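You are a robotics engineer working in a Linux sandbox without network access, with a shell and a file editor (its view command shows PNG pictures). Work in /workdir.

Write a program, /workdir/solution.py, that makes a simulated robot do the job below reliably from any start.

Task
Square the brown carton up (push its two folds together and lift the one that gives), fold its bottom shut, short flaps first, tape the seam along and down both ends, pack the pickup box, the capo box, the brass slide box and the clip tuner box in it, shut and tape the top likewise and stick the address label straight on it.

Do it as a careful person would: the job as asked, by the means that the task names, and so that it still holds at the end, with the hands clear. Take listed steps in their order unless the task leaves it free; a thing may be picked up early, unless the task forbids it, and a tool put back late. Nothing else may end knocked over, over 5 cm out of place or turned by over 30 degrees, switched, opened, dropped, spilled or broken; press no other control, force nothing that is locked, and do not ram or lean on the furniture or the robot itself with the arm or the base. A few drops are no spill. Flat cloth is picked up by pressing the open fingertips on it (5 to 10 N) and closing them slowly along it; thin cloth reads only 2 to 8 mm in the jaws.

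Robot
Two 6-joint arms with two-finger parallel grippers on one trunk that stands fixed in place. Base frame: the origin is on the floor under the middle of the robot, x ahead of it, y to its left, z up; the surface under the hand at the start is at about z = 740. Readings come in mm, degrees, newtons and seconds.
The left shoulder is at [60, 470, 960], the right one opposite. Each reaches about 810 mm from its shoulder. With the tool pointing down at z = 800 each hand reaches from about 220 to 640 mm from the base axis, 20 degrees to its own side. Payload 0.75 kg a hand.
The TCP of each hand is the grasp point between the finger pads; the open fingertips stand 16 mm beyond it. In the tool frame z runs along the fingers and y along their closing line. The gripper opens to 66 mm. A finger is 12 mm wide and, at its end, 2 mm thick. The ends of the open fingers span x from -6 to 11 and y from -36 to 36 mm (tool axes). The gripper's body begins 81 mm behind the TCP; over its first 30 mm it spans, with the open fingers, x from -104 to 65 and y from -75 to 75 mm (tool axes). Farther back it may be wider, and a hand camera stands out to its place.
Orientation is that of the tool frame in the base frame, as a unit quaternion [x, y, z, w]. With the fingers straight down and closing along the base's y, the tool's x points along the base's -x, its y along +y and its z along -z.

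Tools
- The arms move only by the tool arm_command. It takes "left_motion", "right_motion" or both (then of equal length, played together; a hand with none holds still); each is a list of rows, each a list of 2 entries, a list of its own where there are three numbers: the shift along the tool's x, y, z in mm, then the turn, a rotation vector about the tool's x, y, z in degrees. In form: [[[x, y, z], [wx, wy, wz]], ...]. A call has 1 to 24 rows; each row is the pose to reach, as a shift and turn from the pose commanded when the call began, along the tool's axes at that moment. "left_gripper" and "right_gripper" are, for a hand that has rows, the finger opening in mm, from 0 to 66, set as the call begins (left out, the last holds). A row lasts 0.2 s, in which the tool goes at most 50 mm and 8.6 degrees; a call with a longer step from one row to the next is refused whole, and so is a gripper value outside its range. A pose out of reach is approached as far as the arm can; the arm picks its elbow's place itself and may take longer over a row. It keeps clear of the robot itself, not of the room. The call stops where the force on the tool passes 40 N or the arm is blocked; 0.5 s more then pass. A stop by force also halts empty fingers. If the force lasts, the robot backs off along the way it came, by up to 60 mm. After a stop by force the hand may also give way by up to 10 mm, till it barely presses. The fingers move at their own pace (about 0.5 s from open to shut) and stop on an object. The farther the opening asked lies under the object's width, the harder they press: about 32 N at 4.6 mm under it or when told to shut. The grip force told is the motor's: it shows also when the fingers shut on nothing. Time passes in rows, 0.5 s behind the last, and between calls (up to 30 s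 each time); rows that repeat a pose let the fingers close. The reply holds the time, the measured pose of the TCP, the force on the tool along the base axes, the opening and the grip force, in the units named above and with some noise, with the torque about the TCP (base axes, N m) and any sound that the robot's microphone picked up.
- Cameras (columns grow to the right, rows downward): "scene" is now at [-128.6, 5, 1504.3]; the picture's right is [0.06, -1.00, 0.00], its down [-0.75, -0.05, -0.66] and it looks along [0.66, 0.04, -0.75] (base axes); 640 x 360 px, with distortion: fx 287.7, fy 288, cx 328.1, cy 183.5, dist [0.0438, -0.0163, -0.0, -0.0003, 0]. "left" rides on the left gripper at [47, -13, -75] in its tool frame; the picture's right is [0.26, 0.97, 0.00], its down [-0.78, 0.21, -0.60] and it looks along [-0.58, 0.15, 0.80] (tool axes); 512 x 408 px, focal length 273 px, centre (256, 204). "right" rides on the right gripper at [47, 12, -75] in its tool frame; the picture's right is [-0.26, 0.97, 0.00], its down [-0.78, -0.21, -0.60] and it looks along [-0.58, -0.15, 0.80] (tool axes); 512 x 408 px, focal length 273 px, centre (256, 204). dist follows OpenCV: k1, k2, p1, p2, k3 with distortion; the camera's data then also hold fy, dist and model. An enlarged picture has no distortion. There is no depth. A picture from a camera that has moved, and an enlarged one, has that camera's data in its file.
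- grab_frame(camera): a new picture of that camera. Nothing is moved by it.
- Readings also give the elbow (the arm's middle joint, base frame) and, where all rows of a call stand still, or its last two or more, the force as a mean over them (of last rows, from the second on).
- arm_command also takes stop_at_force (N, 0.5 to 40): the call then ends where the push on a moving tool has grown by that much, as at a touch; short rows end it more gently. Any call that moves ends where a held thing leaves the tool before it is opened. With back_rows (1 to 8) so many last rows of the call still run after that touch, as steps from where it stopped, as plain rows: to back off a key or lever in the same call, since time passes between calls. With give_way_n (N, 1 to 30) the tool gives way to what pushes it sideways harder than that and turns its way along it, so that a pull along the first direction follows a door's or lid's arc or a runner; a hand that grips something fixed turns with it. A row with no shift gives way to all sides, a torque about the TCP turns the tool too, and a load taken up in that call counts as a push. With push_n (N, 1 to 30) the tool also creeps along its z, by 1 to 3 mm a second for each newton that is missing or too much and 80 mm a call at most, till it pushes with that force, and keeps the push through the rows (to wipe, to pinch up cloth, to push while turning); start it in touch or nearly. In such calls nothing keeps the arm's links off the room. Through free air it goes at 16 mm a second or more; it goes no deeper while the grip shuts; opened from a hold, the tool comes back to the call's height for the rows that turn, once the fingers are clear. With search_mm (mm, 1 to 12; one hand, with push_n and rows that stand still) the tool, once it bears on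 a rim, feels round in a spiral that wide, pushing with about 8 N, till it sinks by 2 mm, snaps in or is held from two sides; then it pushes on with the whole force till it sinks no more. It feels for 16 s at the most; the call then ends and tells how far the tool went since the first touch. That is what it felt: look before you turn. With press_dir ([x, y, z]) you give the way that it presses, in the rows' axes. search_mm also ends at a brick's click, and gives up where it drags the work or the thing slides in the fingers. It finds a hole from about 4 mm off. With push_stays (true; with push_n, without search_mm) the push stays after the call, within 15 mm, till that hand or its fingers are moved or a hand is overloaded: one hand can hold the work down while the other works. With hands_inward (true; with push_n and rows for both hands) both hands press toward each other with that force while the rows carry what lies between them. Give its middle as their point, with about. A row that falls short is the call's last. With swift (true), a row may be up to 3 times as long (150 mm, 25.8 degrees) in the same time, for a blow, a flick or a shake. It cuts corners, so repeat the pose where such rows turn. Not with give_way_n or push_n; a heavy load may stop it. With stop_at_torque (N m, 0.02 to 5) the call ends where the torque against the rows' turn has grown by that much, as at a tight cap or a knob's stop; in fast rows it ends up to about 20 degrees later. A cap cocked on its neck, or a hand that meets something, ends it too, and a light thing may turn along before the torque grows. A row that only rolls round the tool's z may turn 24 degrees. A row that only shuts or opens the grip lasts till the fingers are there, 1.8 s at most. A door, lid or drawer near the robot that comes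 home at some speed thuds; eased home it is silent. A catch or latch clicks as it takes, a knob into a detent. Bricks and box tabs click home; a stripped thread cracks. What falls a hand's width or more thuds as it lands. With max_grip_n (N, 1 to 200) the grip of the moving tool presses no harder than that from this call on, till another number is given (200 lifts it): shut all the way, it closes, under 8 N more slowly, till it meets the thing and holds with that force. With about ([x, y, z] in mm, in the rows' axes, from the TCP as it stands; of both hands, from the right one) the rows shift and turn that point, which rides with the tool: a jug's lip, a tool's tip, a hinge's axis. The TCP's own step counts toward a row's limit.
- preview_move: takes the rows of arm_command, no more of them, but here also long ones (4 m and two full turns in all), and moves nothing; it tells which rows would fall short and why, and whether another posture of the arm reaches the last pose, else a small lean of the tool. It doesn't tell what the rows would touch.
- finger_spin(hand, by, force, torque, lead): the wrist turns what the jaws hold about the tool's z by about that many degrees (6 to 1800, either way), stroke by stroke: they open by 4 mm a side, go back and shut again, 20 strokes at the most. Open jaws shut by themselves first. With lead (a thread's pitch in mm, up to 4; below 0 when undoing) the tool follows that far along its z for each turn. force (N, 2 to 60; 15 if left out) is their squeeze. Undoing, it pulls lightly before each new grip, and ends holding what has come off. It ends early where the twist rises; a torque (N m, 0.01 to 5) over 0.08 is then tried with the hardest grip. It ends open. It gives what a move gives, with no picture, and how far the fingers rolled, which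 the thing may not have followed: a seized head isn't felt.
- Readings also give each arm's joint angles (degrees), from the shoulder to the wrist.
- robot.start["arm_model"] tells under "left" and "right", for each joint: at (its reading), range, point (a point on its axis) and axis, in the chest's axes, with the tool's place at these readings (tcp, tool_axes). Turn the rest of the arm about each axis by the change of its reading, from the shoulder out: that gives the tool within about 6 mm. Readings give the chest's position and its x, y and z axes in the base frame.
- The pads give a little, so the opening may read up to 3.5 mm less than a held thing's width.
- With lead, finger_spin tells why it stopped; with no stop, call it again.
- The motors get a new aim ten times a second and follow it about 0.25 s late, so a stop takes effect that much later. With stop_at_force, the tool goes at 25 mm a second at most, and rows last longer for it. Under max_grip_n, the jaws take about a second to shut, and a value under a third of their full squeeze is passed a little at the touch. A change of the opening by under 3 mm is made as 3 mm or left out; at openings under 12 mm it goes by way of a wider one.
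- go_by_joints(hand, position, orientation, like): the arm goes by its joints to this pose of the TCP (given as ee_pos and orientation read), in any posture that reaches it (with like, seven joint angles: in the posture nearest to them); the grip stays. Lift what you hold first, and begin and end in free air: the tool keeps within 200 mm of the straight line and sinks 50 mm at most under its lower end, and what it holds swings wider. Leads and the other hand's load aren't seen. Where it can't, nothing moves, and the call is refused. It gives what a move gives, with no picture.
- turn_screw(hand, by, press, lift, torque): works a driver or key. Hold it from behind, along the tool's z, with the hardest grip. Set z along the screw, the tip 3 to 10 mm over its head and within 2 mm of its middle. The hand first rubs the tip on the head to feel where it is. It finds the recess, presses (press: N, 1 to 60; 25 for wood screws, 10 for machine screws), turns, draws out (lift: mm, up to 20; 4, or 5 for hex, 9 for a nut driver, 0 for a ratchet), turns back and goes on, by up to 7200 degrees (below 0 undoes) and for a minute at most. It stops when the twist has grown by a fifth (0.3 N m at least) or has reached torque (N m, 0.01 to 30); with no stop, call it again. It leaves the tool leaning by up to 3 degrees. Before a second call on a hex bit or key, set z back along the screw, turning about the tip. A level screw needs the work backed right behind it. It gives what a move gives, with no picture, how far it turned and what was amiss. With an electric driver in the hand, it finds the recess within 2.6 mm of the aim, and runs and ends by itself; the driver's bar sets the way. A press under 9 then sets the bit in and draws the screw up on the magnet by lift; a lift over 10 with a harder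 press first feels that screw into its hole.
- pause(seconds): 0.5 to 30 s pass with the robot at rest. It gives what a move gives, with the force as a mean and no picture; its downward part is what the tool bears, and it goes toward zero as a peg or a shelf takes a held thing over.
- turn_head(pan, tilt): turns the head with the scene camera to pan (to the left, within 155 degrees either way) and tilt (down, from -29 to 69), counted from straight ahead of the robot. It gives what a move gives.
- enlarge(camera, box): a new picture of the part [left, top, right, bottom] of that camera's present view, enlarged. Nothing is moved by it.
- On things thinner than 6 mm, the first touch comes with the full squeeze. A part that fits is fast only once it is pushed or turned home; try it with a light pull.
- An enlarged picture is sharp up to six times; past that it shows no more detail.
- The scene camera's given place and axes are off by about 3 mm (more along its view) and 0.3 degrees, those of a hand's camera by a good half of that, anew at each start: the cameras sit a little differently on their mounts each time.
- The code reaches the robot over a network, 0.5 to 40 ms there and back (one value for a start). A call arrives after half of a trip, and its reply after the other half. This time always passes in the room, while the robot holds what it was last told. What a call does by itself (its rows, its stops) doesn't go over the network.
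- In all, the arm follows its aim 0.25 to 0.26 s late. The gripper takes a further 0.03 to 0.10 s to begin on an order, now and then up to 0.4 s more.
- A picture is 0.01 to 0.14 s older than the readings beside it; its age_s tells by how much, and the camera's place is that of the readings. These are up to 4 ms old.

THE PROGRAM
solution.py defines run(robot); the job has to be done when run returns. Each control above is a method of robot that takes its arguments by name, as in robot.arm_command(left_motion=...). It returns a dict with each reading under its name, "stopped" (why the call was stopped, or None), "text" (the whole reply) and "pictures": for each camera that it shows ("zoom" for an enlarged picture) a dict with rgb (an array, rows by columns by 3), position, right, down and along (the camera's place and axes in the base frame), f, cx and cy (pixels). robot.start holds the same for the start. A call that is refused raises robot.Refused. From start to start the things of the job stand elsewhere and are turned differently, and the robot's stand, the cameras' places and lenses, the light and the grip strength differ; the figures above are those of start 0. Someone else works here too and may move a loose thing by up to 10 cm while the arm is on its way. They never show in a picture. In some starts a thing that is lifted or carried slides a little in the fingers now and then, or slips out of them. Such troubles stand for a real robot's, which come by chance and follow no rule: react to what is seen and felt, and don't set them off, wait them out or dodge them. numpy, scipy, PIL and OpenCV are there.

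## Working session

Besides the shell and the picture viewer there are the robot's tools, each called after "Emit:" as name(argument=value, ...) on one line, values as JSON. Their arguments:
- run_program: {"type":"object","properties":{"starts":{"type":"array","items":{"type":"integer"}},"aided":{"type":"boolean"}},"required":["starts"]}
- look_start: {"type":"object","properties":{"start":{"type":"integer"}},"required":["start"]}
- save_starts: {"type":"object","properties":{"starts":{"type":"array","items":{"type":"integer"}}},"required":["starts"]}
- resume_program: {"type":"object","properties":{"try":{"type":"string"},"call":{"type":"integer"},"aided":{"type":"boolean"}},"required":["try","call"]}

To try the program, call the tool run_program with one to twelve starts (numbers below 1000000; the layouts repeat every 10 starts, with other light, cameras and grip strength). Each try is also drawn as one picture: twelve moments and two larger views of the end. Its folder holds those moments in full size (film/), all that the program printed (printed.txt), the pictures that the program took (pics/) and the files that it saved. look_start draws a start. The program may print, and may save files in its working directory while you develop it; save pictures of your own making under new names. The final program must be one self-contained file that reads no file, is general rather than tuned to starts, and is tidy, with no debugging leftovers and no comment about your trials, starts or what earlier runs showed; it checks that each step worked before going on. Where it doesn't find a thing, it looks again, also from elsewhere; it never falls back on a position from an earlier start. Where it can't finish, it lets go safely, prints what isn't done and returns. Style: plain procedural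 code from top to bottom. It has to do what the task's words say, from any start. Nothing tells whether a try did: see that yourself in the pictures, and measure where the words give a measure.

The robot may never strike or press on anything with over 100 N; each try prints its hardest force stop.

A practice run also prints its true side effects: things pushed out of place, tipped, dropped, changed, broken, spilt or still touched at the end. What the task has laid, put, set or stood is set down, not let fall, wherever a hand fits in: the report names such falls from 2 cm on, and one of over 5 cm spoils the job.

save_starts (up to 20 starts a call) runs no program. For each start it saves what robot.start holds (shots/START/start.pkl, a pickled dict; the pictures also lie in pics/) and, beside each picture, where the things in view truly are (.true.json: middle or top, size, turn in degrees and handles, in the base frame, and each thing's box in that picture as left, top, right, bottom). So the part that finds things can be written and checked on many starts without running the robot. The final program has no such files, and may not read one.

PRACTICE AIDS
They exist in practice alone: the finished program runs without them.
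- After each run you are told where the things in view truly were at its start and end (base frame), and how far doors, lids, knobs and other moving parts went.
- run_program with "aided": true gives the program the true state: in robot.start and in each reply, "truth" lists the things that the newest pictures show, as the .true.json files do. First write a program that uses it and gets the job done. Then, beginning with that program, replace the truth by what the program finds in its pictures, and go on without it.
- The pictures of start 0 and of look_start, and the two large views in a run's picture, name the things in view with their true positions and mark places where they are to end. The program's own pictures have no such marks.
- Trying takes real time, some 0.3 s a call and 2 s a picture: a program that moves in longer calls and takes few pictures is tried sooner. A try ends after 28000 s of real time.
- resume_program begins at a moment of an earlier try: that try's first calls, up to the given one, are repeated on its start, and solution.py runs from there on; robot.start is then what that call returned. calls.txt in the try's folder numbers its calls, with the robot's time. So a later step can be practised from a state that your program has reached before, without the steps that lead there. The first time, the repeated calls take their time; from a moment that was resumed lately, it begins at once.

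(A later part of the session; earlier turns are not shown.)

```bash
cd /workdir; cat src/30_see.py src/40_find.py src/45_carton.py
```

```text
# ---------------------------------------------------------------- colours and outlines

# Ranges of hue (degrees) and saturation, in logarithmic colour ratios with white at zero.
COLOURS = {"table": (-175, -130, 0.16, 0.37), "green": (-165, -128, 0.37, 9), "blue": (115, 160, 0.2, 9),
           "red": (-25, 12, 0.45, 9), "brown": (-80, -38, 0.21, 0.56), "orange": (-68, -45, 0.56, 9),
           "yellow": (-90, -70, 0.6, 9)}


def colour_ratios(view):
    light = np.log(cv2.GaussianBlur(view.rgb.astype(np.float32), (0, 0), 0.8) + 4)
    return np.dstack([light[..., 0] - light[..., 1], light[..., 2] - light[..., 1], light[..., 1]])


def white_point(view):
    """The colour ratios and brightness that white has in a picture, judged by the green table."""
    ratios = colour_ratios(view)
    return np.median(ratios[(ratios[..., 0] < -0.11) & (ratios[..., 1] < 0)], axis=0) + (0.23, 0.12, 0.84)


def colours(view):
    """A mask for each colour, and for white and dark."""
    ratios = colour_ratios(view) - S.white[view.camera]
    hue, strength = np.degrees(np.arctan2(ratios[..., 1], ratios[..., 0])), np.hypot(ratios[..., 0], ratios[..., 1])
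    masks = {name: (hue > a) & (hue <= b) & (strength > c) & (strength <= d) for name, (a, b, c, d) in COLOURS.items()}
    masks["white"] = (strength < 0.16) & (ratios[..., 2] > -0.35)
    masks["dark"] = (strength < 0.2) & (ratios[..., 2] < -0.85) & ~masks["table"]
    return masks


def prism(outline, low, high):
    """The faces of a prism over a convex outline with an even number of corners, as quadrangles."""
    bottom, top = (np.c_[outline, np.full(len(outline), z)] for z in (low, high))
    sides = [[bottom[i - 1], bottom[i], top[i], top[i - 1]] for i in range(len(outline))]
    caps = [ring[[i, i + 1, -i - 2, -i - 1]] for ring in (bottom, top) for i in range(len(outline) // 2 - 1)]
    return np.array(sides + caps)


def cuboid(size, x=0.0, y=0.0, low=0.0):
    return prism(vec([1, 1], [-1, 1], [-1, -1], [1, -1]) * size[:2] / 2 + (x, y), low, low + size[2])


def drum(x, y, radius, low, high):
    angles = np.arange(0, 360, 22.5)
    return prism(np.c_[x + radius * cos(angles), y + radius * sin(angles)], low, high)


def outline(view, faces):
    """The pixels that these faces cover."""
    mask = np.zeros(view.rgb.shape[:2], np.uint8)
    for corners in np.round(project(view, faces) * 16).clip(-1e6, 1e6).astype(np.int32):
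        cv2.fillConvexPoly(mask, corners, 1, cv2.LINE_8, 4)
    return mask


def covered(view, faces, weights):
    """The sum of the weights over the pixels that the faces cover."""
    mask = outline(view, faces)
    return cv2.mean(weights, mask)[0] * cv2.countNonZero(mask)


def climb(merit, start, steps, rounds=2):
    """The values near start with the highest merit; steps gives the scale of each."""
    best = np.array(start, float)
    for k in range(rounds):
        simplex = np.vstack([np.zeros(len(best)), np.eye(len(best)) * (-0.5) ** k])
        found = minimize(lambda x: -merit(best + x * steps), simplex[0], method="Nelder-Mead",
                         options={"initial_simplex": simplex, "xatol": 0.03, "fatol": 1e9, "adaptive": True})
        best = best + found.x * steps
    return best, -found.fun


def blobs(view, mask, height, least):
    """The patches of a mask that cover at least so many mm^2 of a level plane, largest first, as points."""
    mask = cv2.morphologyEx(mask.astype(np.uint8), cv2.MORPH_OPEN, np.ones((2, 2)))
    mask = cv2.morphologyEx(mask, cv2.MORPH_CLOSE, np.ones((5, 5)))
    found = []
    for contour in cv2.findContours(mask, cv2.RETR_EXTERNAL, cv2.CHAIN_APPROX_NONE)[0]:
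        points = on_plane(view, contour[:, 0], UP * height)[:, :2].astype(np.float32)
        found.append((cv2.contourArea(points), points))
    return [points for area, points in sorted(found, key=lambda entry: -entry[0]) if area >= least]


def rectangle(points):
    """The middle, length, width and bearing of the smallest rectangle round the points."""
    middle, (a, b), angle = cv2.minAreaRect(points)
    return vec(*middle), max(a, b), min(a, b), angle if a >= b else angle + 90


# ---------------------------------------------------------------- the things on the table

BOXES = {"pickup": ("blue", vec(95, 54, 36)), "capo": ("red", vec(95, 50, 26)),
         "brass slide": ("yellow", vec(72, 34, 34)), "clip tuner": ("green", vec(68, 52, 30))}
LABEL, LABEL_HEIGHT = vec(114, 76, 0), 815.0
# The tape gun's frame has its origin in the roller, x from the handle to the roller, z along the axle.
ROLL_AT = vec(-106, 59, 0)
ROLL, HANDLE = drum(*ROLL_AT[:2], 54, -24, 24), cuboid(vec(126, 22, 32), -229, 33.6, -16)


def evidence(masks, *names):
    """Per pixel: 1 for these colours, 0 for print and for what may be the robot, -1 for other colours."""
    mine = np.any([masks[name] for name in names], axis=0)
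    foreign = np.any([masks[name] for name in COLOURS if name not in names], axis=0)
    return mine.astype(np.float32) - foreign


def fit_lying(view, parts, guesses):
    """The place on the table where parts, each a pair of faces and pixel weights, fit best, and how well."""
    def merit(values):
        return sum(covered(view, place(flat_pose(*values), faces), weights) for faces, weights in parts)

    values, score = climb(merit, max(guesses, key=merit), vec(5, 5, 5))
    frame = flat_pose(*values)
    seen = sum(covered(view, place(frame, faces), np.maximum(np.abs(weights), 0.2)) for faces, weights in parts)
    return frame, score / max(seen, 1)


def refit(view, frame, size, weights):
    """The shift and turn in its own frame with which a block fits best, and the mean weight that it then covers."""
    weights = weights.astype(np.float32)

    def faces(values):
        return place(frame @ flat_pose(*values, 0), cuboid(size))

    change, score = climb(lambda values: covered(view, faces(values), weights) - np.sum((values * (2, 1, 1)) ** 2),
                          np.zeros(3), vec(4, 4, 3))
    return change, score / max(outline(view, faces(change)).sum(), 1)


def on_table(points, margin=0):
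    """Whether a patch lies on the part of the table that is in front of the leaflet or beside it."""
    middle = np.r_[points.mean(0), TABLE]
    ahead, aside, _ = place(inverse(S.leaflet), middle)
    return 150 < middle[0] < 850 and abs(middle[1]) < 680 and (ahead < -margin or abs(aside) > 230 + ahead * 0.25)


def find_box(view, name, floor=TABLE):
    """The pose and size of a box as it lies, on whichever face, or None."""
    colour, size = BOXES[name]
    weights = evidence(colours(view), colour)
    if S.gun is not None:
        weights[outline(view, place(S.gun, np.vstack([ROLL, HANDLE * (1.02, 1, 1.3)]))) > 0] = 0
    found = []
    for points in [points for points in blobs(view, weights > 0, floor + 15, 700) if on_table(points)][:2]:
        hull = cv2.convexHull(points)[:, 0]
        weights[cv2.erode(outline(view, [np.c_[hull, np.full(len(hull), floor + 15)]]), np.ones((5, 5))) > 0] = 1
        guesses = [np.r_[points.mean(0) + (shift, 0), yaw] for yaw in range(0, 180, 15) for shift in (0, -15)]
        for bonus, lying in ((1.05, size), (1, size[[0, 2, 1]]), (1, size[[1, 2, 0]])):
            faces = cuboid(lying, low=floor - TABLE)
            frame, quality = fit_lying(view, [(faces, weights)], guesses)
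            found.append((bonus * covered(view, place(frame, faces), weights), quality, frame, lying))
    _, quality, frame, lying = max(found, key=lambda entry: entry[0], default=(0, 0, None, None))
    return block(shifted(frame, UP * (floor - TABLE)), lying) if quality > 0.6 else None


def find_gun(view):
    """The pose of the tape gun lying on its side, or None."""
    masks = colours(view)
    for points in blobs(view, masks["orange"], TABLE + 30, 4000)[:1]:
        level = pose(UP * 29 - ROLL_AT)
        parts = [(place(level, ROLL), evidence(masks, "orange", "red")), (place(level, HANDLE), evidence(masks, "red"))]
        frame, quality = fit_lying(view, parts, [np.r_[points.mean(0), yaw] for yaw in range(0, 360, 5)])
        if quality > 0.6:
            return frame @ level
    return None


def find_label(view):
    """The middle of the label on its feeder, with x from the free end into the feeder, or None."""
    masks = colours(view)
    for points in blobs(view, masks["white"], LABEL_HEIGHT, 6000):
        middle, length, width, yaw = rectangle(points)
        if abs(length - LABEL[0]) < 15 and abs(width - LABEL[1]) < 15 and on_table(points, 40):
            weights = np.where(masks["white"], 1, -1).astype(np.float32)
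            weights[outline(view, place(flat_pose(*middle, yaw, LABEL_HEIGHT), cuboid(LABEL * 0.88))) > 0] = 1
            frame = fit_lying(view, [(cuboid(LABEL, low=LABEL_HEIGHT - TABLE), weights)], [np.r_[middle, yaw]])[0]
            feeder = cuboid(vec(120, 118, 75), 26)
            body = (~(masks["table"] | masks["white"])).astype(np.float32) - masks["table"]
            frame = max((frame, frame @ flat_pose(0, 0, 180, 0)), key=lambda end: covered(view, place(end, feeder), body))
            return shifted(frame, UP * (LABEL_HEIGHT - TABLE))
    return None


def seek(finder, near=None, height=520):
    """What the finder sees: near a point first, then anywhere on the table, at last from the hands."""
    for point in [near] * (near is not None) + [vec(440, y, TABLE) for y in (0, -360, 360)]:
        found = finder(look(point, height if point is near else 520))
        if found is not None:
            return found
    for hand in [hand for hand in HANDS if hand not in S.busy]:
        for y in (380, 150):
            travel(hand, pose((330, y * SIDE[hand], 1050), pointing(-SIDE[hand] * 30, 10)), gap=66)
            found = finder(hand_look(hand))
            park(hand)
            if found is not None:
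                return found
    return None


def gun_pose():
    """Where the tape gun is, on the table or in the right hand."""
    return actual("right") @ inverse(S.gun_grip) if S.gun is None else S.gun


def note_gun(frame):
    S.gun = frame
    S.blocks["roll"] = block(frame @ pose(ROLL_AT - UP * 29), (104, 104, 54))
    S.blocks["handle"] = block(frame @ pose((-231, 33.6, -29)), (130, 22, 46))
    S.blocks["roller"] = block(frame @ pose((-25, 15, -29)), (80, 60, 56))


def survey():
    """Find the tape gun, the label and the boxes that are not packed yet."""
    park(*HANDS)
    views = [look(vec(440, y, TABLE), 520) for y in (-360, 360)]

    def locate(name, finder, views):
        found = next((found for found in map(finder, views) if found is not None), None)
        found = seek(finder) if found is None else found
        need(found is not None, f"the {name} was not found")
        return found

    note_gun(locate("tape gun", find_gun, views))
    S.label = locate("label", find_label, views[::-1])
    S.blocks["feeder"] = block(S.label @ pose((24, 0, TABLE - LABEL_HEIGHT)), (124, 118, 75))
    for name in S.unpacked:
        S.blocks[name] = locate(name + " box", lambda view: find_box(view, name), views)


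# ---------------------------------------------------------------- seeing the carton

LENGTH, WIDTH, FLAP, TUBE = 240.0, 170.0, 85.0, 271.0
# Heights over the table of the flaps' hinges: standing on the open top flaps, and on the taped bottom.
BOTTOM_UP, UPRIGHT = 187.0, 103.0
# The flaps' inward directions in the carton's frame, whose x runs along the seam.
RIGHT, BACK, LEFT, FRONT = range(4)
INWARD = np.array([-X, -Y, X, Y])
# How far the flaps stand folded in at the stages of shutting them.
OPEN, SHUT = vec(0, 0, 0, 0), vec(90, 90, 90, 90)
STAGES = (OPEN, vec(60, 0, 60, 0), vec(87, 0, 87, 45), vec(87, 45, 87, 45), SHUT)


def tube_faces(angle):
    """The carton lying on a long wall, its short walls raised by an angle. The origin is in its left fold."""
    x, z = WIDTH * cos(angle), WIDTH * sin(angle) + 6
    section = vec([-2, 0], [LENGTH + 2, 0], [LENGTH + 2 + x, z], [-2 + x, z])
    return prism(section, -TUBE / 2, TUBE / 2)[..., [0, 2, 1]]


def carton_faces(rim, flaps=(0, 0, 0, 0), skew=0.0):
    """The standing carton: four walls, its four upper flaps, folded in by these angles, and its floor."""
    corners = vec([1, 1], [-1, 1], [-1, -1], [1, -1]) * (LENGTH + 4, WIDTH + 4) / 2
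    corners[:, 0] += corners[:, 1] * sin(skew)
    walls = prism(corners, 0, rim)[:4]
    hinges = walls[:, [3, 2]] - UP * vec(4, 0, 4, 0)[:, None, None]
    lips = FLAP * (cos(vec(*flaps))[:, None] * UP + sin(vec(*flaps))[:, None] * INWARD)
    return np.vstack([walls, np.hstack([hinges, hinges[:, ::-1] + lips[:, None]]), [walls[:, 0]]])


def carton_evidence(view):
    """Per pixel: 1 for what must be the carton, -1 for what cannot be it, else 0."""
    masks = colours(view)
    weights = (masks["brown"] | masks["orange"]).astype(np.float32) - (masks["table"] | masks["white"])
    rows, columns = np.indices(weights.shape)
    pixels = project(S.backdrop, on_plane(view, np.dstack([columns, rows]), UP * TABLE)).astype(np.float32)
    doubtful = cv2.remap(S.brown_backdrop, pixels, None, cv2.INTER_NEAREST) > 0
    doubtful |= outline(view, place(gun_pose(), np.vstack([ROLL, cuboid(vec(90, 90, 54), -25, 25, -27)]))) > 0
    weights[doubtful & (weights > 0)] = 0
    return weights


def note_backdrop():
    """Remember what is brown beside the table and on the leaflet, and find the table's front edge."""
    view = S.backdrop = look(vec(520, 0, TABLE + 60), 900)
    masks = colours(view)
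    top = cv2.morphologyEx(masks["table"].astype(np.uint8), cv2.MORPH_OPEN, np.ones((5, 5)))
    points = on_plane(view, np.argwhere(top)[:, ::-1], UP * TABLE)
    points = points[(points[:, 0] < 800) & (np.abs(points[:, 1]) < 700)]
    hull = cv2.convexHull(points[:, :2].astype(np.float32))[:, 0]
    S.table_edge = next(x for x in range(100, 800, 4) if cv2.pointPolygonTest(hull, (x, -50), False) > 0) + 12
    inside = outline(view, [np.c_[hull, np.full(len(hull), TABLE)]])
    inside[outline(view, place(S.blocks["leaflet"][0], cuboid(S.blocks["leaflet"][1] - (0, 0, 8), low=8))) > 0] = 0
    S.brown_backdrop = cv2.dilate(((masks["brown"] | masks["orange"]) & (inside == 0)).astype(np.uint8), np.ones((3, 3)))


def fit_carton(view, faces_for, guesses):
    """The pose and shape value for which the carton's outline fits best, or None if it fits badly."""
    weights = carton_evidence(view)

    def faces(values):
        return place(flat_pose(*values[:3]), faces_for(values[3]))

    def merit(values):
        return covered(view, faces(values), weights)

    guesses, rough = sorted(guesses, key=merit), []
    while guesses and len(rough) < 4:
        rough.append(climb(merit, guesses[-1], vec(20, 20, 8, 6), 1))
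        guesses = [guess for guess in guesses if abs(guess[2] - guesses[-1][2]) > 20]
    values, score = climb(merit, max(rough, key=lambda entry: entry[1])[0], vec(8, 8, 4, 6))
    near = cv2.dilate(outline(view, faces(values)), np.ones((61, 61)))
    quality = score / max(np.count_nonzero((weights > 0) & (near > 0)), 0.4 * outline(view, faces(values)).sum(), 1)
    return (flat_pose(*values[:3]), values[3], quality) if quality > 0.9 else None


def carton_spots(view, height):
    return [points.mean(0) for points in blobs(view, carton_evidence(view) > 0, TABLE + height, 20000)[:1]]


def find_tube(view):
    """The left fold of the lying carton, with x toward the right one, and how far it is opened; or None."""
    guesses = [np.r_[on_plane(view, project(view, np.r_[spot, TABLE]), UP * (TABLE + WIDTH / 2 * sin(angle)))[:2]
                     - heading(yaw)[:2] * (LENGTH + WIDTH * cos(angle)) / 2, yaw, angle]
               for spot in carton_spots(view, 0) for yaw in range(-150, -29, 6) for angle in range(2, 120, 11)]
    return fit_carton(view, tube_faces, guesses) if guesses else None


def find_standing(view, rim, flaps):
    """The middle of the standing carton's footprint, with x along the seam, and its skew; or None."""
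    guesses = [np.r_[spot + (x, y), yaw, 0] for spot in carton_spots(view, rim / 2 + 30)
               for yaw in range(-150, 30, 12) for x in (-30, 0, 30) for y in (-20, 0, 20)]
    return fit_carton(view, lambda skew: carton_faces(rim, flaps, skew), guesses) if guesses else None


def hidden(view, points, faces):
    """Which of the points lie behind one of the faces, which are parallelograms."""
    eye = view.frame[:3, 3]
    behind = np.zeros(len(points), bool)
    for a, b, _, d in faces:
        s, t, depth = np.linalg.solve(np.column_stack([b - a, d - a, a - eye]) + 1e-6, (points - eye).T)
        behind |= (depth < -1.01) & (0 < s / -depth) & (s / -depth < 1) & (0 < t / -depth) & (t / -depth < 1)
    return behind


def flap_angles(view, footprint, rim, skew, guess):
    """How far each flap is folded in: so that its free edges show best, and it hides no edge of a wall that shows."""
    light = np.log(cv2.GaussianBlur(grey(view).astype(np.float32), (0, 0), 0.8) + 20)
    slope = np.hypot(cv2.Sobel(light, -1, 1, 0), cv2.Sobel(light, -1, 0, 1))
    edges = cv2.GaussianBlur(np.minimum(cv2.dilate(slope, np.ones((3, 3))), 0.5), (0, 0), 1.5)

    def contrast(faces, chosen, sides):
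        points = np.vstack([np.linspace(faces[chosen, k], faces[chosen, (k + 1) % 4], count).reshape(-1, 3)
                            for k, count in sides])
        pixels = project(view, points[~hidden(view, points, faces)]).astype(np.float32)
        return cv2.remap(edges, pixels[None], None, cv2.INTER_LINEAR) - 0.25

    def merit(angles):
        faces = place(footprint, carton_faces(rim, angles, skew))
        return (contrast(faces, slice(4, 8), ((1, 8), (2, 20), (3, 8))).sum()
                + contrast(faces, slice(0, 4), ((0, 20), (1, 8))).clip(0).sum())

    best = guess
    for flap in (FRONT, BACK, LEFT, RIGHT) * 2:
        lowest = 78 if flap in (LEFT, RIGHT) and max(best[FRONT], best[BACK]) > 24 else -20
        best = max((np.where(np.arange(4) == flap, angle, best) for angle in range(lowest, 100, 2)), key=merit)
    return best


def see_standing(rim, stages=STAGES):
    """The standing carton's frame at the height of its hinges and its flaps' angles, or None."""
    view = look(vec(S.work[0, 3], -50, TABLE + rim / 2 + 40), 500)
    fits = [(find_standing(view, rim, flaps), flaps) for flaps in stages]
    found, flaps = max(fits, key=lambda fit: fit[0][2] if fit[0] else 0)
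    if found is None:
        return None
    if flaps is not SHUT:
        angles = flap_angles(view, found[0], rim, found[1], flaps)
        better = find_standing(view, rim, angles)
        if better is not None and better[2] > found[2] - 0.015:
            found, flaps = better, angles
    lean = max(0, -FLAP * sin(flaps.min()))
    S.blocks["carton"] = block(found[0], (LENGTH + 6 + 2 * lean, WIDTH + 6 + 2 * lean, rim + FLAP * cos(flaps.min()) + 3))
    return found[0] @ pose(UP * rim), flaps
```

```bash
cd /workdir; cat src/50_boxes.py src/60_square.py src/90_run.py
```

```text
# ---------------------------------------------------------------- moving the boxes

def corners_of(item):
    frame, size = item
    return place(frame, cuboid(size)[-2:].reshape(-1, 3))


def rim_of(item):
    """Points along a block's upper and lower edges."""
    corners = corners_of(item).reshape(2, 4, 3)
    return np.linspace(corners, np.roll(corners, 1, axis=1), 4, endpoint=False).reshape(-1, 3)


def box_grips(size):
    """Tool poses, in a box's frame, that grip it across its width; the plainest come first."""
    return [flat_pose(0, 0, end, 0) @ tip_at(vec(share * size[0], 0, max(size[2] - 23, 6)), pointing(0, pitch))
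            for pitch in (0, 12, 24, 36) for share in (0, 0.14, -0.14, 0.28, -0.28) for end in (0, 180)]


def can_lower(hand, tool, height, gap, blocks, room=2):
    """Whether the hand, that far open, can come straight down to the pose from that height."""
    points = np.vstack([place(shifted(tool, UP * z), hand_points(gap)) for z in range(0, height + 1, 20)])
    return path_joints(hand, [shifted(tool, UP * height), tool])[1] > 3 and clearance(points, blocks) > room


def plan_carry(name, goals, walls=None):
    """A hand, its grip on the box, and the first of the goals (pose, height to come from) that it can take it to."""
    frame, size = S.blocks[name]
    others = [item for key, item in S.blocks.items() if key != name]
    picks = [(hand, held) for held in box_grips(size) for hand in HANDS
             if can_lower(hand, frame @ held, 60, size[1] + 10, others)]
    for goal, height in goals:
        for hand, held in picks:
            if can_lower(hand, goal @ held, height, size[1] + 8, walls or others):
                return hand, held, goal, height
    return None


def box_again(view, name, frame, size):
    """The pose of a box in a new picture, or None if it does not show where it was thought to be."""
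    masks = colours(view)
    weights = np.select([masks["table"], masks[BOXES[name][0]], masks["dark"]], [-1, 1, 0], 0.4)
    change, share = refit(view, frame, size, weights)
    return frame @ flat_pose(*change, 0) if np.abs(change).max() < 10 and share > 0.25 else None


def pick_box(name, hand, held):
    """Look at the box from above, grip it and lift it. False if it is no longer there or was missed."""
    frame, size = S.blocks[name]
    travel(hand, shifted(frame @ held, UP * 60), gap=66)
    for height in (60, 33):
        move(**{hand: shifted(frame @ held, UP * height)}, step=15)
        seen = box_again(hand_look(hand), name, frame, size)
        frame = box_again(look(frame[:3, 3], 260), name, frame, size) if seen is None else seen
        if frame is None:
            return False
    stopped = move(**{hand: [shifted(frame @ held, UP * 28), frame @ held]}, step=8, grips={hand: min(size[1] + 12, 66)})
    if not stopped and lag(hand)[2] < 5:
        grip(hand, 0)
    if abs(gap_of(hand) - size[1] + 1) > 5:
        grip(hand, 66)
        nudge(hand, UP * 60, step=15)
        return False
    S.held[hand], S.load[hand] = place(inverse(held), rim_of(block(np.eye(4), size))), (1.0, TIP)
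    del S.blocks[name]
    if nudge(hand, UP * 50, step=12) and abs(gap_of(hand) - size[1] + 1) > 5:
        empty_hand(hand)
        return False
    return True


def empty_hand(hand):
    S.held[hand], S.load[hand], S.contact[hand] = np.zeros((0, 3)), (0.0, TIP), TIP


def lower_box(hand, tool, height):
    """Lower the hand till the box in it stands. Returns how high over the pose that was."""
    for z in [*range(height - 40, 15, -40), 10, 4, -1, -5]:
        if move(**{hand: shifted(tool, UP * z)}, step=12) or lag(hand)[2] > 4:
            break
    return actual(hand)[2, 3] - tool[2, 3]


def carry_box(name, hand, held, goal, height):
    """Take a box to the goal and set it down there, or back where it was if something is in the way."""
    home, size = S.blocks[name]
    if not pick_box(name, hand, held):
        return
    for frame, above in ((goal, height), (home, 60)):
        travel(hand, shifted(frame @ held, UP * above), pace=0.7)
        if abs(gap_of(hand) - size[1] + 1) > 5:
            break
        if lower_box(hand, frame @ held, above) < 18 or frame is home:
            grip(hand, min(size[1] + 10, 66))
            S.blocks[name] = block(frame, size)
            empty_hand(hand)
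        move(**{hand: shifted(frame @ held, UP * above)}, step=15)
        if name in S.blocks:
            break
    empty_hand(hand)


def free_spots(name, zone, handy=False):
    """Places on the bare table, away from the zone's points, where a box could wait; the nearest come first."""
    frame, size = S.blocks[name]
    view = look(vec(440, np.sign(frame[1, 3]) * 360, TABLE), 620)
    masks = colours(view)
    bare = cv2.dilate(masks["table"].astype(np.uint8), np.ones((3, 3))) | outline(view, place(frame, cuboid(size + 8)))
    others = [item for key, item in S.blocks.items() if key not in (name, "table")]
    wish = vec(400, 280 * np.sign(frame[1, 3]), TABLE) if handy else frame[:3, 3]
    spots = [vec(x, y * np.sign(frame[1, 3]), TABLE) for x in range(260, 660, 20) for y in range(120, 620, 20)]
    for spot in sorted(spots, key=lambda spot: np.linalg.norm(spot - wish)):
        for yaw in (0, 90, 45, 135):
            goal = flat_pose(*spot[:2], yaw)
            points = rim_of(block(goal, size + (10, 30, 0)))
            pixels = project(view, points[points[:, 2] < TABLE + 1]).astype(int)
            if ((pixels >= 0) & (pixels < bare.shape[::-1])).all() and bare[pixels[:, 1], pixels[:, 0]].all() \
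                    and clearance(points, others) > 8 and clearance(zone, [block(goal, size)]) > 16:
                yield goal, 60


def clear_zone(zone):
    """Set aside the boxes that lie at these points."""
    for _ in range(12):
        in_the_way = [name for name in S.unpacked if clearance(zone, [S.blocks[name]]) < 7]
        if not in_the_way:
            return
        for name in in_the_way:
            plan = plan_carry(name, free_spots(name, zone))
            if plan:
                carry_box(name, *plan)
                break
        else:
            break
        survey()
    raise Failed("no room could be made for the carton")


# ---------------------------------------------------------------- squaring the carton up

def blend(first, last, share):
    """A pose on the table that is that share of the way from one to another."""
    yaw = bearing(first[:, 0])
    return flat_pose(*(first[:2, 3] * (1 - share) + last[:2, 3] * share), yaw + wrap(bearing(last[:, 0]) - yaw) * share)


def see_tube():
    found = seek(find_tube, vec(430, 20, TABLE + 60))
    need(found is not None, "the carton was not found")
    fold, angle = found[:2]
    left, right = min(0, WIDTH * cos(angle)), max(0, WIDTH * cos(angle)) + LENGTH
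    S.blocks["carton"] = block(fold @ pose(X * (left + right) / 2), (right - left + 4, TUBE, WIDTH * sin(angle) + 7))
    return fold, angle


def at_folds(fold, angle, squeeze=0.0, off=vec(0, 0, 0)):
    """The left fingertips at the crease of the left fold, the right fingers against the fold that is to rise."""
    yaw, u = bearing(fold[:, 0]), fold[:3, 0]
    slant = pointing(yaw + np.interp(angle, (40, 85), (25, 0)), 43 + angle / 32) @ turn(UP, 90)
    left = tip_at(place(fold, vec(-4, 0, 3.5) + off * (-1, 1, 1)), slant)
    over = np.interp(angle, (55, 90), (0, 1))
    right = tip_at(place(fold, vec(LENGTH + 3 + WIDTH * cos(angle) + 9 * over, 0, max(2, WIDTH * sin(angle) - 6)) + off),
                   pointing(yaw + 180, 12 - 27 * over))
    return {"left": (left, u * squeeze), "right": (right, -u * squeeze - UP * 4.5 * over)}


def move_both(stations, **options):
    return move(**{hand: [station[hand] for station in stations] for hand in HANDS}, **options)


def fingertips(hand):
    return place(actual(hand), TIP)


def felt_angle():
    """How far the tube is opened, told by how far apart the fingertips at its folds are."""
    span = np.linalg.norm(fingertips("left") - place(actual("right"), (-4, 0, 4))) - 2
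    return np.degrees(np.arccos(np.clip((span ** 2 - LENGTH ** 2 - WIDTH ** 2) / (2 * LENGTH * WIDTH), -1, 1)))


def on_top_wall(hand, fold, angle, height=0.0, force=0.0):
    """A hand's open fingertips on the lying tube's upper wall, near its own end of it."""
    along, tool = (45, (0, 25)) if hand == "left" else (212, (180, 30))
    point = place(fold, (along + WIDTH * cos(angle), 0, 6 + WIDTH * sin(angle) + height))
    return tip_at(point, pointing(bearing(fold[:, 0]) + tool[0], tool[1])), -UP * force


def fingers_at_folds(fold, angle):
    """Points that the hands take up as they come to the folds."""
    return np.vstack([place(at_folds(fold, angle, off=vec(out, 0, 0))[hand][0], hand_points(gap))
                      for hand, gap in zip(HANDS, (0, 40)) for out in (0, 12)])


def work_zone():
    """Points over the parts of the table that the carton needs, and the hand that takes the tape gun."""
    area = vec(*[(S.work[0, 3] + x, y, TABLE + 20) for x in range(-155, 156, 31) for y in range(-222, 150, 31)])
    return np.vstack([area] + [place(tool, hand_points(66)) for tool in gun_way(S.gun, GUN_GRIP)])


def leave_folds(fold, angle, lifted):
    """Let the lifted fold down again and take the hands off."""
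    if not S.adrift:
        move_both([at_folds(fold, a, 4) for a in np.linspace(lifted, angle, 5)], step=10)
    away = {hand: (fingertips(hand) - fold[:3, 0] * SIDE[hand] * 14, aim(hand)[:3, :3]) for hand in HANDS}
    move(**{hand: [tip_at(tip + UP * z, rotation) for z in (1, 70)] for hand, (tip, rotation) in away.items()}, step=12)


def open_tube(seen, shift, angle, squeeze, height):
    """Push the folds together, lift the one that gives and bring the tube to where it will be stood up.

    The flat carton only gives when it is pushed at the height of its crease, so that is felt from the table.
    """
    fold = seen @ pose(Y * shift)
    for hand, gap in zip(HANDS, (0, 40)):
        travel(hand, at_folds(fold, angle, off=vec(12, 0, 60))[hand][0], gap)
    if apart(see_tube()[0], seen) > 14:
        return None
    stopped = move_both([at_folds(fold, angle, off=vec(12, 0, z)) for z in (15, 3, -5)], step=10, hold=1)
    floor = fingertips("left")[2] - TABLE
    if stopped or floor > 5:
        return leave_folds(fold, angle, angle)
    fold = shifted(fold, UP * (floor + height - 3.5))
    stopped = move_both([at_folds(fold, angle, off=vec(12, 0, 0))] + [at_folds(fold, angle, force) for force in (2, 6)],
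                        step=4, hold=1)
    if stopped or felt_angle() > max(angle + 15, 25):
        return leave_folds(fold, angle, angle)
    lifted = max(40, angle + 10)
    angles = np.linspace(angle, lifted, 12)
    stopped = move_both([at_folds(fold, a, np.interp(a, (15, 40), (squeeze, 8))) for a in angles], step=5, hold=1)
    if stopped or abs(felt_angle() - lifted) > 17:
        return leave_folds(fold, angle, lifted)
    goal = flat_pose(S.work[0, 3], -30, -80) @ pose((-LENGTH / 2, shift, 0))
    stopped = move_both([at_folds(blend(fold, goal, share), lifted * (1 - share) + 94 * share, 8 - 5 * share)
                         for share in np.linspace(0, 1, 12)], step=12, swing=3, hold=1)
    if stopped or abs(felt_angle() - 94) > 12:
        return leave_folds(goal, 40, 94)
    origin = fingertips("left") + goal[:3, 0] * 5 - goal[:3, 1] * shift
    return flat_pose(*origin[:2], -80), felt_angle()


def overbend(fold, angle):
    """Bend the tube's creases well past square, so that they spring back to square."""
    u = fold[:3, 0]
    move(left=[shifted(actual("left"), shift) for shift in (-u * 40 + UP * 20, -u * 60 + UP * 200)], step=30)
    move(left=[on_top_wall("left", fold, angle, height) for height in (40, 12)], grips={"left": 60})
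    move(left=on_top_wall("left", fold, angle, force=6), step=6, hold=1)
    move(right=[shifted(actual("right"), shift) for shift in (u * 25, u * 40 + UP * 60)])
    move(right=[on_top_wall("right", fold, angle, height) for height in (40, 12)], grips={"right": 60})
    move(right=on_top_wall("right", fold, angle, force=5), step=6, hold=1)
    nudge("left", UP * 40, UP * 90 - u * 220, step=30)
    sway_tube(fold, angle, 146)


def sway_tube(fold, start, end):
    """With the right fingers on the upper wall, lean the tube from one angle to another, and let it come back."""
    move(right=[on_top_wall("right", fold, angle, force=4) for angle in np.linspace(start, end, 8)], step=14, hold=1)
    move(right=[on_top_wall("right", fold, angle, force=4) for angle in np.linspace(end, 90, 8)], step=14, hold=1)
    move(right=on_top_wall("right", fold, 90, 50), step=8)


def square_carton():
    pushes = [(14, 2.9), (15, 1.9), (15, 3.9), (16, 2.9)]
    for _ in range(8):
        survey()
        fold, angle = see_tube()
        if abs(angle - 90) < 5:
            return
        if angle > 70:
            travel("right", on_top_wall("right", fold, angle, 40)[0], 60)
            move(right=[on_top_wall("right", fold, angle, 10), on_top_wall("right", fold, angle, force=5)], step=8)
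            sway_tube(fold, angle, 145 if angle < 90 else 35)
            continue
        angle = 2.5 if angle < 6 else angle
        fixed = [S.blocks[name] for name in ("feeder", "roll", "handle", "stand")]
        fingers = {shift: fingers_at_folds(fold @ pose(Y * shift), angle) for shift in (0, -15, 15, -30, 30)}
        shift = max(fingers, key=lambda shift: min(8, clearance(fingers[shift], fixed)))
        clear_zone(np.vstack([fingers[shift], work_zone()]))
        opened = open_tube(fold, shift, angle, *pushes[0])
        pushes = pushes[1:] + pushes[:1]
        if opened is not None:
            overbend(*opened)
    raise Failed("the carton could not be squared up")


def best_way_round(hand, poses):
    """The poses, or all of them rolled by half a turn if that suits the arm better."""
    rolled = [tool @ pose(0, turn(UP, 180)) for tool in poses]
    return max((poses, rolled), key=lambda way: path_joints(hand, way)[1])


def stand_carton():
    """Take the lying tube by its upper bottom flap and stand it, bottom up, at the work place."""
    for _ in range(3):
        fold, angle = see_tube()
        held = pose((WIDTH * cos(angle) - 45, 24 - TUBE, WIDTH + 4), axes(heading(50), UP))
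        lying, standing = fold @ pose((LENGTH / 2, TUBE / 2, 0)), S.work @ pose(-Y * (WIDTH / 2 + 2))
        midway = flat_pose(*place(S.work, 0 * X)[:2], bearing(fold[:, 0])) @ pose(-Y * (WIDTH / 2 + 2))
        way = [lying @ held @ pose(-UP * 65), lying @ held]
        way += [blend(lying, midway, sin(tilt)) @ pose(UP * 12, turn(X, -tilt)) @ held for tilt in range(0, 91, 10)]
        way += [blend(midway, standing, share) @ pose(UP * 12, turn(X, -90)) @ held for share in (0.33, 0.67, 1)]
        way += [standing @ pose(-UP, turn(X, -90)) @ held @ pose(-UP * back) for back in (0, 75)]
        way = best_way_round("left", way)
        travel("left", way[0], 60)
        if apart(see_tube()[0], fold) < 12:
            move(left=way[1], step=15)
            grip("left", 0)
            move(left=way[2:-2], step=15, swing=5)
            move(left=way[-2], step=5, hold=1)
            grip("left", 50)
            move(left=way[-1], step=15)
            S.blocks["carton"] = block(S.work, (LENGTH, WIDTH, TUBE))
        park("left")
        if see_standing(BOTTOM_UP, [OPEN]) is not None:
            return
    raise Failed("the carton could not be stood on its top")

# ---------------------------------------------------------------- the job

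def begin(robot):
    S.robot, S.reading, S.heard, S.adrift = robot, robot.start, "", set(HANDS)
    S.head_error, S.gun, S.busy, S.unpacked = np.eye(4), None, set(), list(BOXES)
    S.blocks = {"table": block(flat_pose(600, 0, 0, TABLE - 200), (1200, 2400, 200)),
                "stand": block(flat_pose(0, 0, 0, 633), (360, 1400, 200))}
    for name in ("offset", "joints", "force", "way", "sent", "gap", "load", "contact", "held", "base", "mount",
                 "mount_error", "white"):
        setattr(S, name, {})
    for hand in HANDS:
        S.offset[hand], S.base[hand], S.gap[hand] = np.zeros(6), np.eye(4), gap_of(hand)
        empty_hand(hand)
        view = as_view(robot.start["pictures"][hand], hand)
        S.mount[hand], S.white[hand] = inverse(actual(hand)) @ view.frame, white_point(view)
        anchor_command(hand)


def look_around():
    note_backdrop()
    S.work = flat_pose(max(405, S.table_edge + 105), -72, -38)


def let_go():
    """Set down what the hands hold, open them and take them out of the way."""
    for hand in HANDS[::-1]:
        if hand == "right" and S.gun is None and hand in S.busy:
            nudge(hand, UP * 40, step=10)
            put_gun_back()
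        elif len(S.held[hand]):
            lower_box(hand, shifted(aim(hand), -UP * (aim(hand)[2, 3] - TABLE - 22)), int(aim(hand)[2, 3] - TABLE - 22))
        empty_hand(hand)
        move(**{hand: actual(hand)}, grips={hand: max(S.gap[hand], min(gap_of(hand) + 12, 66))}, hold=3)
        S.busy.discard(hand)
    park(*HANDS)


STEPS = (("calibrate the arms", calibrate),
         ("look at the table", look_around),
         ("square the carton up", square_carton),
         ("stand it bottom up", stand_carton),
         ("shut and tape its bottom", lambda: seal(BOTTOM_UP)),
         ("turn it over", flip_carton),
         ("pack the boxes", pack_boxes),
         ("shut and tape its top", lambda: seal(UPRIGHT)),
         ("lay the label on it", lay_label),
         ("press the label down", smooth_label))


def attempt(action):
    """Do something. Returns what went wrong, or None."""
    try:
        action()
    except (Failed, S.robot.Refused, ValueError, cv2.error) as trouble:
        return str(trouble) or "an unknown fault"
    return None


def run(robot):
    begin(robot)
    for index, (name, step) in enumerate(STEPS):
        for _ in range(3):
            trouble = attempt(step)
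            if trouble is None:
                break
            print(f"Trouble in the step '{name}': {trouble}.")
            attempt(let_go)
        else:
            print("Not done:", "; ".join(name for name, _ in STEPS[index:]) + ".")
            return
    print("Done: the carton is packed, taped and labelled.")
```

```bash
cd /workdir; cat src/65_flaps.py src/70_tape.py
```

```text
# ---------------------------------------------------------------- folding the flaps

def see_carton(rim, stages=STAGES):
    seen = see_standing(rim, stages) or see_standing(rim)
    need(seen is not None, "the carton is no longer standing where it can be seen")
    return seen


def at(frame, tool, force=np.zeros(3)):
    """A waypoint that is given in a frame of the carton."""
    return frame @ tool, frame[:3, :3] @ force


def folded(flap, angle):
    """The direction from a flap's hinge to its edge."""
    return UP * cos(angle) + INWARD[flap] * sin(angle)


def short_flap_ramp(flap, angle):
    """Shut fingers whose sloping side bears on a short flap's edge, so that pressing down folds it in."""
    lean = np.interp(angle, (40, 100), (48, 0))
    side = max(angle, lean + 22)
    rotation = axes(Y * 0.45 - folded(flap, lean) * 0.89, folded(flap, lean + 90) * -INWARD[flap][0])
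    hinge = vec(0, 25, -4) - INWARD[flap] * 119
    return tip_at(hinge + FLAP * folded(flap, angle) - 28 * folded(flap, side) - 3 * folded(flap, side + 90), rotation)


def fold_short_flap(top, flap, start, end):
    first = short_flap_ramp(flap, start)
    travel("right", top @ shifted(first, vec(0, -40, 70)), 0)
    move(right=[top @ shifted(first, UP * z) for z in (25, 8)], step=15)
    stopped = move(right=[at(top, short_flap_ramp(flap, angle), INWARD[flap] * 1.5 - UP * 4)
                          for angle in range(start, end + 1, 5)], step=8, hold=1)
    nudge("right", UP * 60, UP * 160 - top[:3, 1] * 50, step=20)
    return stopped


def short_flap_hold(height, back=0):
    """Open fingers that hold both short flaps down, clear of the front flap's way."""
    tilt = 32 + height / 12
    rotation = axes(Y * 0.3 - folded(RIGHT, tilt) * 0.954, -folded(RIGHT, tilt + 90))
    rotation = rotation if rotation[1, 0] < 0 else rotation @ turn(UP, 180)
    return tip_at(vec(58 - back, 54, height - 4) + 34.5 * folded(RIGHT, tilt + 90), rotation)


def long_flap_ramp(flap, angle, height=0.0):
    """Shut fingers that lie across a long flap's edge, always with the same spot, so that they do not drag it."""
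    rotation = pointing(115, np.interp(angle, (30, 90), (95, 45)))
    edge = vec(72, -WIDTH / 2, height) + FLAP * folded(FRONT, angle)
    return pose(0, turn(UP, 180 * (flap == BACK))) @ pose(edge - rotation @ vec(14, 0, -5), rotation)


def fold_long_flap(top, flap, start, hold_short):
    """Fold a long flap right down and let it come back; for the first part, hold the short flaps under it."""
    hand = "right" if flap == FRONT else "left"
    travel(hand, top @ long_flap_ramp(flap, start, 45), 0)
    if hold_short:
        travel("left", top @ short_flap_hold(160, 60), 66)
        move(left=[top @ short_flap_hold(*where) for where in ((105, 25), (70, 5), (35, 0))]
             + [at(top, short_flap_hold(0), -UP * 6)], step=10)
    down = [at(top, long_flap_ramp(flap, angle), -UP * (5 + angle / 40)) for angle in [*range(start, 90, 5), 93]]
    first = max(1, (45 - start) // 5)
    stopped = move(**{hand: [top @ long_flap_ramp(flap, start, 8)] + down[:first]}, step=8, hold=1)
    if hold_short:
        move(left=[top @ short_flap_hold(*where) for where in ((50, 0), (110, 25), (170, 120))], step=20)
    if not stopped and lag(hand)[2] < 14:
        back = [at(top, long_flap_ramp(flap, angle), UP * (40 - angle) / 12) for angle in range(85, 39, -5)]
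        move(**{hand: down[first:] + down[-1:] + back}, step=8)
    nudge(hand, UP * 60, UP * 70 - top[:3, :3] @ INWARD[flap] * 70)


def on_flap(flap, angle, along):
    """The point of a long flap that a fingertip follows as it presses the flap down."""
    return X * along - INWARD[flap] * WIDTH / 2 + 58 * folded(flap, angle) + 2 * folded(flap, angle - 90)


def seam_hold(angle, height=0.0):
    """Open fingers with one tip on the back flap; when that is down, the other is on the front flap."""
    return tip_at(on_flap(BACK, angle, -60) + vec(0, -28, height), pointing(0, 45))


def hold_shut(top):
    """Press both long flaps down, and leave the left hand on them."""
    front = {angle: tip_at(on_flap(FRONT, angle, 60), pointing(115, 42)) for angle in range(30, 91, 10)}
    travel("right", top @ shifted(front[30], vec(0, -15, 55)), 0)
    travel("left", top @ seam_hold(30, 55), 56)
    move(right=[at(top, front[angle], UP * (30 - angle) / 10) for angle in front], step=8, hold=1)
    move(left=[at(top, seam_hold(angle), UP * (30 - angle) / 7) for angle in front], step=8, hold=1)
    move(left=at(top, seam_hold(90), -UP * 11), right=top @ shifted(front[90], vec(0, -10, 50)), step=8)
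    S.busy.add("left")
    S.blocks["carton"] = block(flat_pose(*top[:2, 3], bearing(top[:, 0])), (LENGTH + 6, WIDTH + 6, top[2, 3] - TABLE + 5))
    park("right")


def shift_carton(top, angles):
    """Pinch an upright flap and draw the carton over the table, as far toward the work place as the arm can."""
    start, rim, ways = flat_pose(*top[:2, 3], bearing(top[:, 0])), top[2, 3] - TABLE, []
    for flap in [flap for flap in (FRONT, BACK, LEFT, RIGHT) if abs(angles[flap]) < 15]:
        edge = UP * (rim - 2) - INWARD[flap] * (LENGTH, WIDTH, 0) / 2 + (FLAP - 26) * folded(flap, angles[flap])
        for share, hand, end, pitch in product((1, 0.6, 0.3), HANDS, (90, -90), (0, 20, 40)):
            held = tip_at(edge, pointing(bearing(INWARD[flap]) + end, pitch))
            way = [blend(start, S.work, t) @ held for t in np.linspace(0, share, 6)]
            way = [shifted(way[0], UP * 55), *way, shifted(way[-1], UP * 55)]
            ways.append((share + min(path_joints(hand, way)[1], 12) / 12, hand, way))
    _, hand, way = max(ways, key=lambda entry: entry[0])
    travel(hand, way[0], 44)
    if not move(**{hand: way[1]}, step=10):
        grip(hand, 0)
        move(**{hand: [shifted(tool, UP * 2) for tool in way[1:-1]]}, step=10, swing=3, hold=1)
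        grip(hand, 44)
    nudge(hand, UP * 55)


def off_work_place(top):
    return np.linalg.norm(top[:2, 3] - S.work[:2, 3]) > 22 or abs(wrap(bearing(top[:, 0]) - bearing(S.work[:, 0]))) > 6


def shut_flaps(rim):
    """Fold the short flaps, then the long ones, looking after each one; the left hand ends holding them shut."""
    for _ in range(14):
        park(*HANDS)
        top, angles = see_carton(rim)
        short = min(RIGHT, LEFT, key=lambda flap: angles[flap] > 45)
        if off_work_place(top) and np.abs(angles).min() < 15:
            shift_carton(top, angles)
        elif angles[short] < 45:
            fold_short_flap(top, short, int(max(angles[short] - 5, 0)), 120 if rim == BOTTOM_UP else 105)
        elif angles[FRONT] < 27:
            fold_long_flap(top, FRONT, int(angles[FRONT]), hold_short=True)
        elif angles[BACK] < 27:
            fold_long_flap(top, BACK, int(angles[BACK]), hold_short=False)
        else:
            hold_shut(top)
            return
    raise Failed("the flaps could not be shut")


# ---------------------------------------------------------------- taping

GUN_GRIP = pose((-177, 33.6, 1), pointing(180, -42))
GUN_PARTS = ("roll", "handle", "roller")
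ROLLER = 12.0
NOSE = np.vstack([drum(0, 0, ROLLER, -24, 24), prism(vec([-11, -6], [-9, -5], [-57, 85], [-59, 84]), -24, 24)])
END = LENGTH / 2 + 3
WALL, OVER, TAPE_DOWN = END + ROLLER, ROLLER + 1.5, 55.0


def gun_way(gun, held):
    """Tool poses from above down to the lying gun, turned a little if the wrist needs that."""
    tool = gun @ held
    ways = [[pose(tool[:3, 3] + UP * z, turn(UP, yaw) @ tool[:3, :3] @ turn(Y, z / 6)) for z in (70, 35, 0)]
            for yaw in sorted(range(-14, 15), key=abs)]
    return max(ways, key=lambda way: min(path_joints("right", way)[1], 4))


def hold_gun(held):
    """Note how the gun sits in the right hand."""
    S.gun_grip = held
    S.held["right"] = place(inverse(held), np.vstack([ROLL[:16, 0], ROLL[:16, 3], HANDLE[:4, 0], [0 * X]]))
    S.load["right"], S.contact["right"] = (5.5, place(inverse(held), (-120, 48, 0))), inverse(held)[:3, 3]


def take_gun():
    for _ in range(4):
        gun = seek(find_gun, S.gun[:3, 3])
        need(gun is not None, "the tape gun was not found")
        note_gun(gun)
        way = gun_way(gun, GUN_GRIP)
        travel("right", way[0], 66)
        again = find_gun(look(place(gun, ROLL_AT), 520))
        if again is not None and np.linalg.norm(place(again, ROLL_AT) - place(gun, ROLL_AT)) < 8:
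            stopped = move(right=way[1:], step=8, hold=1)
            grip("right", 66 if stopped else 0)
            if 15 < gap_of("right") < 26:
                for part in GUN_PARTS:
                    del S.blocks[part]
                S.gun, S.gun_place = None, gun
                hold_gun(GUN_GRIP)
                move(right=way[1::-1], step=8)
                S.busy.add("right")
                return
            grip("right", 66)
            move(right=way[1::-1])
        park("right")
    raise Failed("the tape gun could not be gripped")


def gun_in_hand(view, tool):
    """How the gun sits in the fingers, in which it may have tipped and slid; None if it is not seen there."""
    masks = colours(view)
    parts = [(np.vstack([ROLL, NOSE]), evidence(masks, "orange", "red") + 1.3 * masks["brown"] - masks["white"]),
             (HANDLE, evidence(masks, "red") - masks["white"])]

    def held(values):
        return GUN_GRIP @ pose(values[:3], turn(values[3:]))

    def merit(values):
        fit = sum(covered(view, place(tool @ inverse(held(values)), faces), weights) for faces, weights in parts)
        return fit - np.sum((values / (2, 0.3, 2, 0.3, 4, 0.3)) ** 2)

    guesses = [vec(x, 0, z, 0, tip, 0) for tip in range(-24, 25, 6) for x in (-10, 0, 10) for z in (-10, 0, 10)]
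    values = climb(merit, max(guesses, key=merit), vec(4, 1, 4, 1, 3, 1), 3)[0]
    roll = outline(view, place(tool @ inverse(held(values)), ROLL))
    return held(values) if cv2.mean(parts[0][1], roll)[0] > 0.35 else None


def put_gun_back():
    way = gun_way(S.gun_place, pose(S.gun_grip[:3, 3] * (1, 1, 0), GUN_GRIP[:3, :3]))
    travel("right", way[0], pace=0.6)
    move(right=[way[1], shifted(way[2], UP * 12)], step=6)
    S.load["right"] = (0.0, TIP)
    move(right=way[2], step=3, hold=1)
    grip("right", 66)
    empty_hand("right")
    move(right=way[1::-1])
    note_gun(S.gun_place)
    S.busy.discard("right")
    park("right")


def roller_at(top, along, height, lean, force=np.zeros(3)):
    """A waypoint with the gun's roller over the seam's line and its handle leaning toward the near end."""
    nose = X * sin(lean) - UP * cos(lean)
    return at(top, pose((along, 0, height), np.column_stack([nose, np.cross(-Y, nose), -Y])) @ S.gun_grip, force)


def beside_tape(aside, height):
    """The left fingers where they press on the carton once the gun has passed."""
    return tip_at(vec(35, 55 + aside, 6 + height), pointing(-48, 48))


def roll(top, *stations, brace=None, step=6):
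    """Take the roller through stations; the left hand, if it braces the carton, pushes so hard along the seam."""
    holding = None if brace is None else (aim("left"), top[:3, 0] * brace - UP * 17)
    return move(left=holding, right=[roller_at(top, *station) for station in stations], step=step, swing=3, hold=1)


def roller_place(top):
    return place(inverse(top), gun_pose()[:3, 3])


def start_tape(rim, force):
    """Roll the tape's end up the far wall and onto the seam. The push may slide the carton, so it is looked at anew."""
    top = see_carton(rim, [SHUT])[0]
    roll(top, (WALL + 25, -35, -15), (WALL + 4, -TAPE_DOWN, -15), brace=0, step=12)
    roll(top, (WALL, -TAPE_DOWN, -15, -X * force), brace=force - 4.5)
    roll(top, (WALL, 0, -10, -X * force), (WALL - 4, OVER + 2, 0, -X * 4), (END - 16, OVER + 4, 15), brace=3)
    for inset in (16, 28, 40):
        top = see_carton(rim, [SHUT])[0]
        roll(top, (END - inset, OVER + 3, 18), (END - inset, OVER, 20, -UP * 12), brace=0)
        if roller_place(top)[2] > 3:
            roll(top, (70, OVER, 22, -UP * 12))
            return top
        roll(top, (WALL, OVER, 15), (END, OVER + 8, 15))
    raise Failed("the roller could not be brought onto the seam")


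def end_tape(top, force):
    """Roll the tape along the seam and down the near wall, and cut it there."""
    lifted = shifted(aim("left"), UP * 35 - top[:3, 0] * 20)
    move(left=[lifted, top @ tip_at(vec(-60, 140, 45), pointing(-10, 30)), top @ beside_tape(80, 35)], step=20)
    roll(top, (-50, OVER, 28, -UP * 12), step=8)
    move(left=[top @ beside_tape(0, 25), top @ beside_tape(0, 6), at(top, beside_tape(0, 0), -UP * 17)], step=10,
         grips={"left": 0}, hold=1)
    roll(top, (8 - END, OVER, 32, -UP * 12), (-END, OVER, 48, -UP * 8), (-WALL, 0, 58, -UP * 2), (-WALL - 2, -12, 62))
    roll(top, (-WALL, -14, 62, X * force), brace=4.5 - force)
    roll(top, (-WALL, 7 - TAPE_DOWN, 62, X * force), step=4)
    S.heard = ""
    for lean in (45, 35, 27, 20):
        if "snap" not in S.heard:
            roll(top, (-WALL, 7 - TAPE_DOWN, lean, X * 5))
    clear = roller_at(top, -WALL - 35, 7 - TAPE_DOWN, 35)[0]
    move(right=[clear, shifted(clear, top[:3, :3] @ vec(20, -170, 40))], step=15)
    nudge("left", UP * 70)
    S.busy.discard("left")


def tape_seam(rim, force):
    take_gun()
    top = see_carton(rim, [SHUT])[0]
    travel("right", roller_at(top, END + 55, 40, 5)[0], pace=0.6)
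    held = gun_in_hand(look(place(top, (END + 40, 0, 170)), 400), actual("right"))
    need(held is not None, "the tape gun was lost")
    hold_gun(held)
    move(right=roller_at(top, END + 45, 20, 0))
    end_tape(start_tape(rim, force), force)
    put_gun_back()
    park("left")


def under_tape(view, top, end=0):
    """The share of the seam that is under tape, or that of the upper part of the far (1) or near (-1) wall."""
    strip = cuboid(vec(0, 12, 28), END * end, 0, -33) if end else cuboid(vec(LENGTH - 10, 12, 0), low=3)
    return cv2.mean(colours(view)["orange"].astype(np.float32), outline(view, place(top, strip)))[0]


def is_taped(rim):
    """Whether the tape shows along the seam and down both ends. The far end is looked at from the right hand."""
    top, angles = see_carton(rim)
    view = look(top[:3, 3], 360)
    if angles.min() < 80 or min(under_tape(view, top), under_tape(view, top, -1)) < 0.9:
        return False
    eye, wall = place(top, [(END + 110, -150, 50), (END, 0, -25)])
    postures = [joints_for("right", pose(eye, axes(wall - eye, -UP) @ turn(UP, spin)) @ inverse(S.mount["right"]))
                for spin in range(0, 360, 30)]
    postures = [joints for joints in postures if joint_margin("right", joints) > 5]
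    travel("right", max(postures, key=lambda joints: room_for("right", [joints])), 66)
    share = under_tape(hand_look("right"), top, 1)
    park("right")
    return share > 0.8


def seal(rim):
    """Shut the flaps that are uppermost and tape them, if need be once more and harder."""
    for force in (7.5, 9, 10):
        shut_flaps(rim)
        tape_seam(rim, force)
        if is_taped(rim):
            return
    raise Failed("the tape did not stick all along the seam and down both ends")
```

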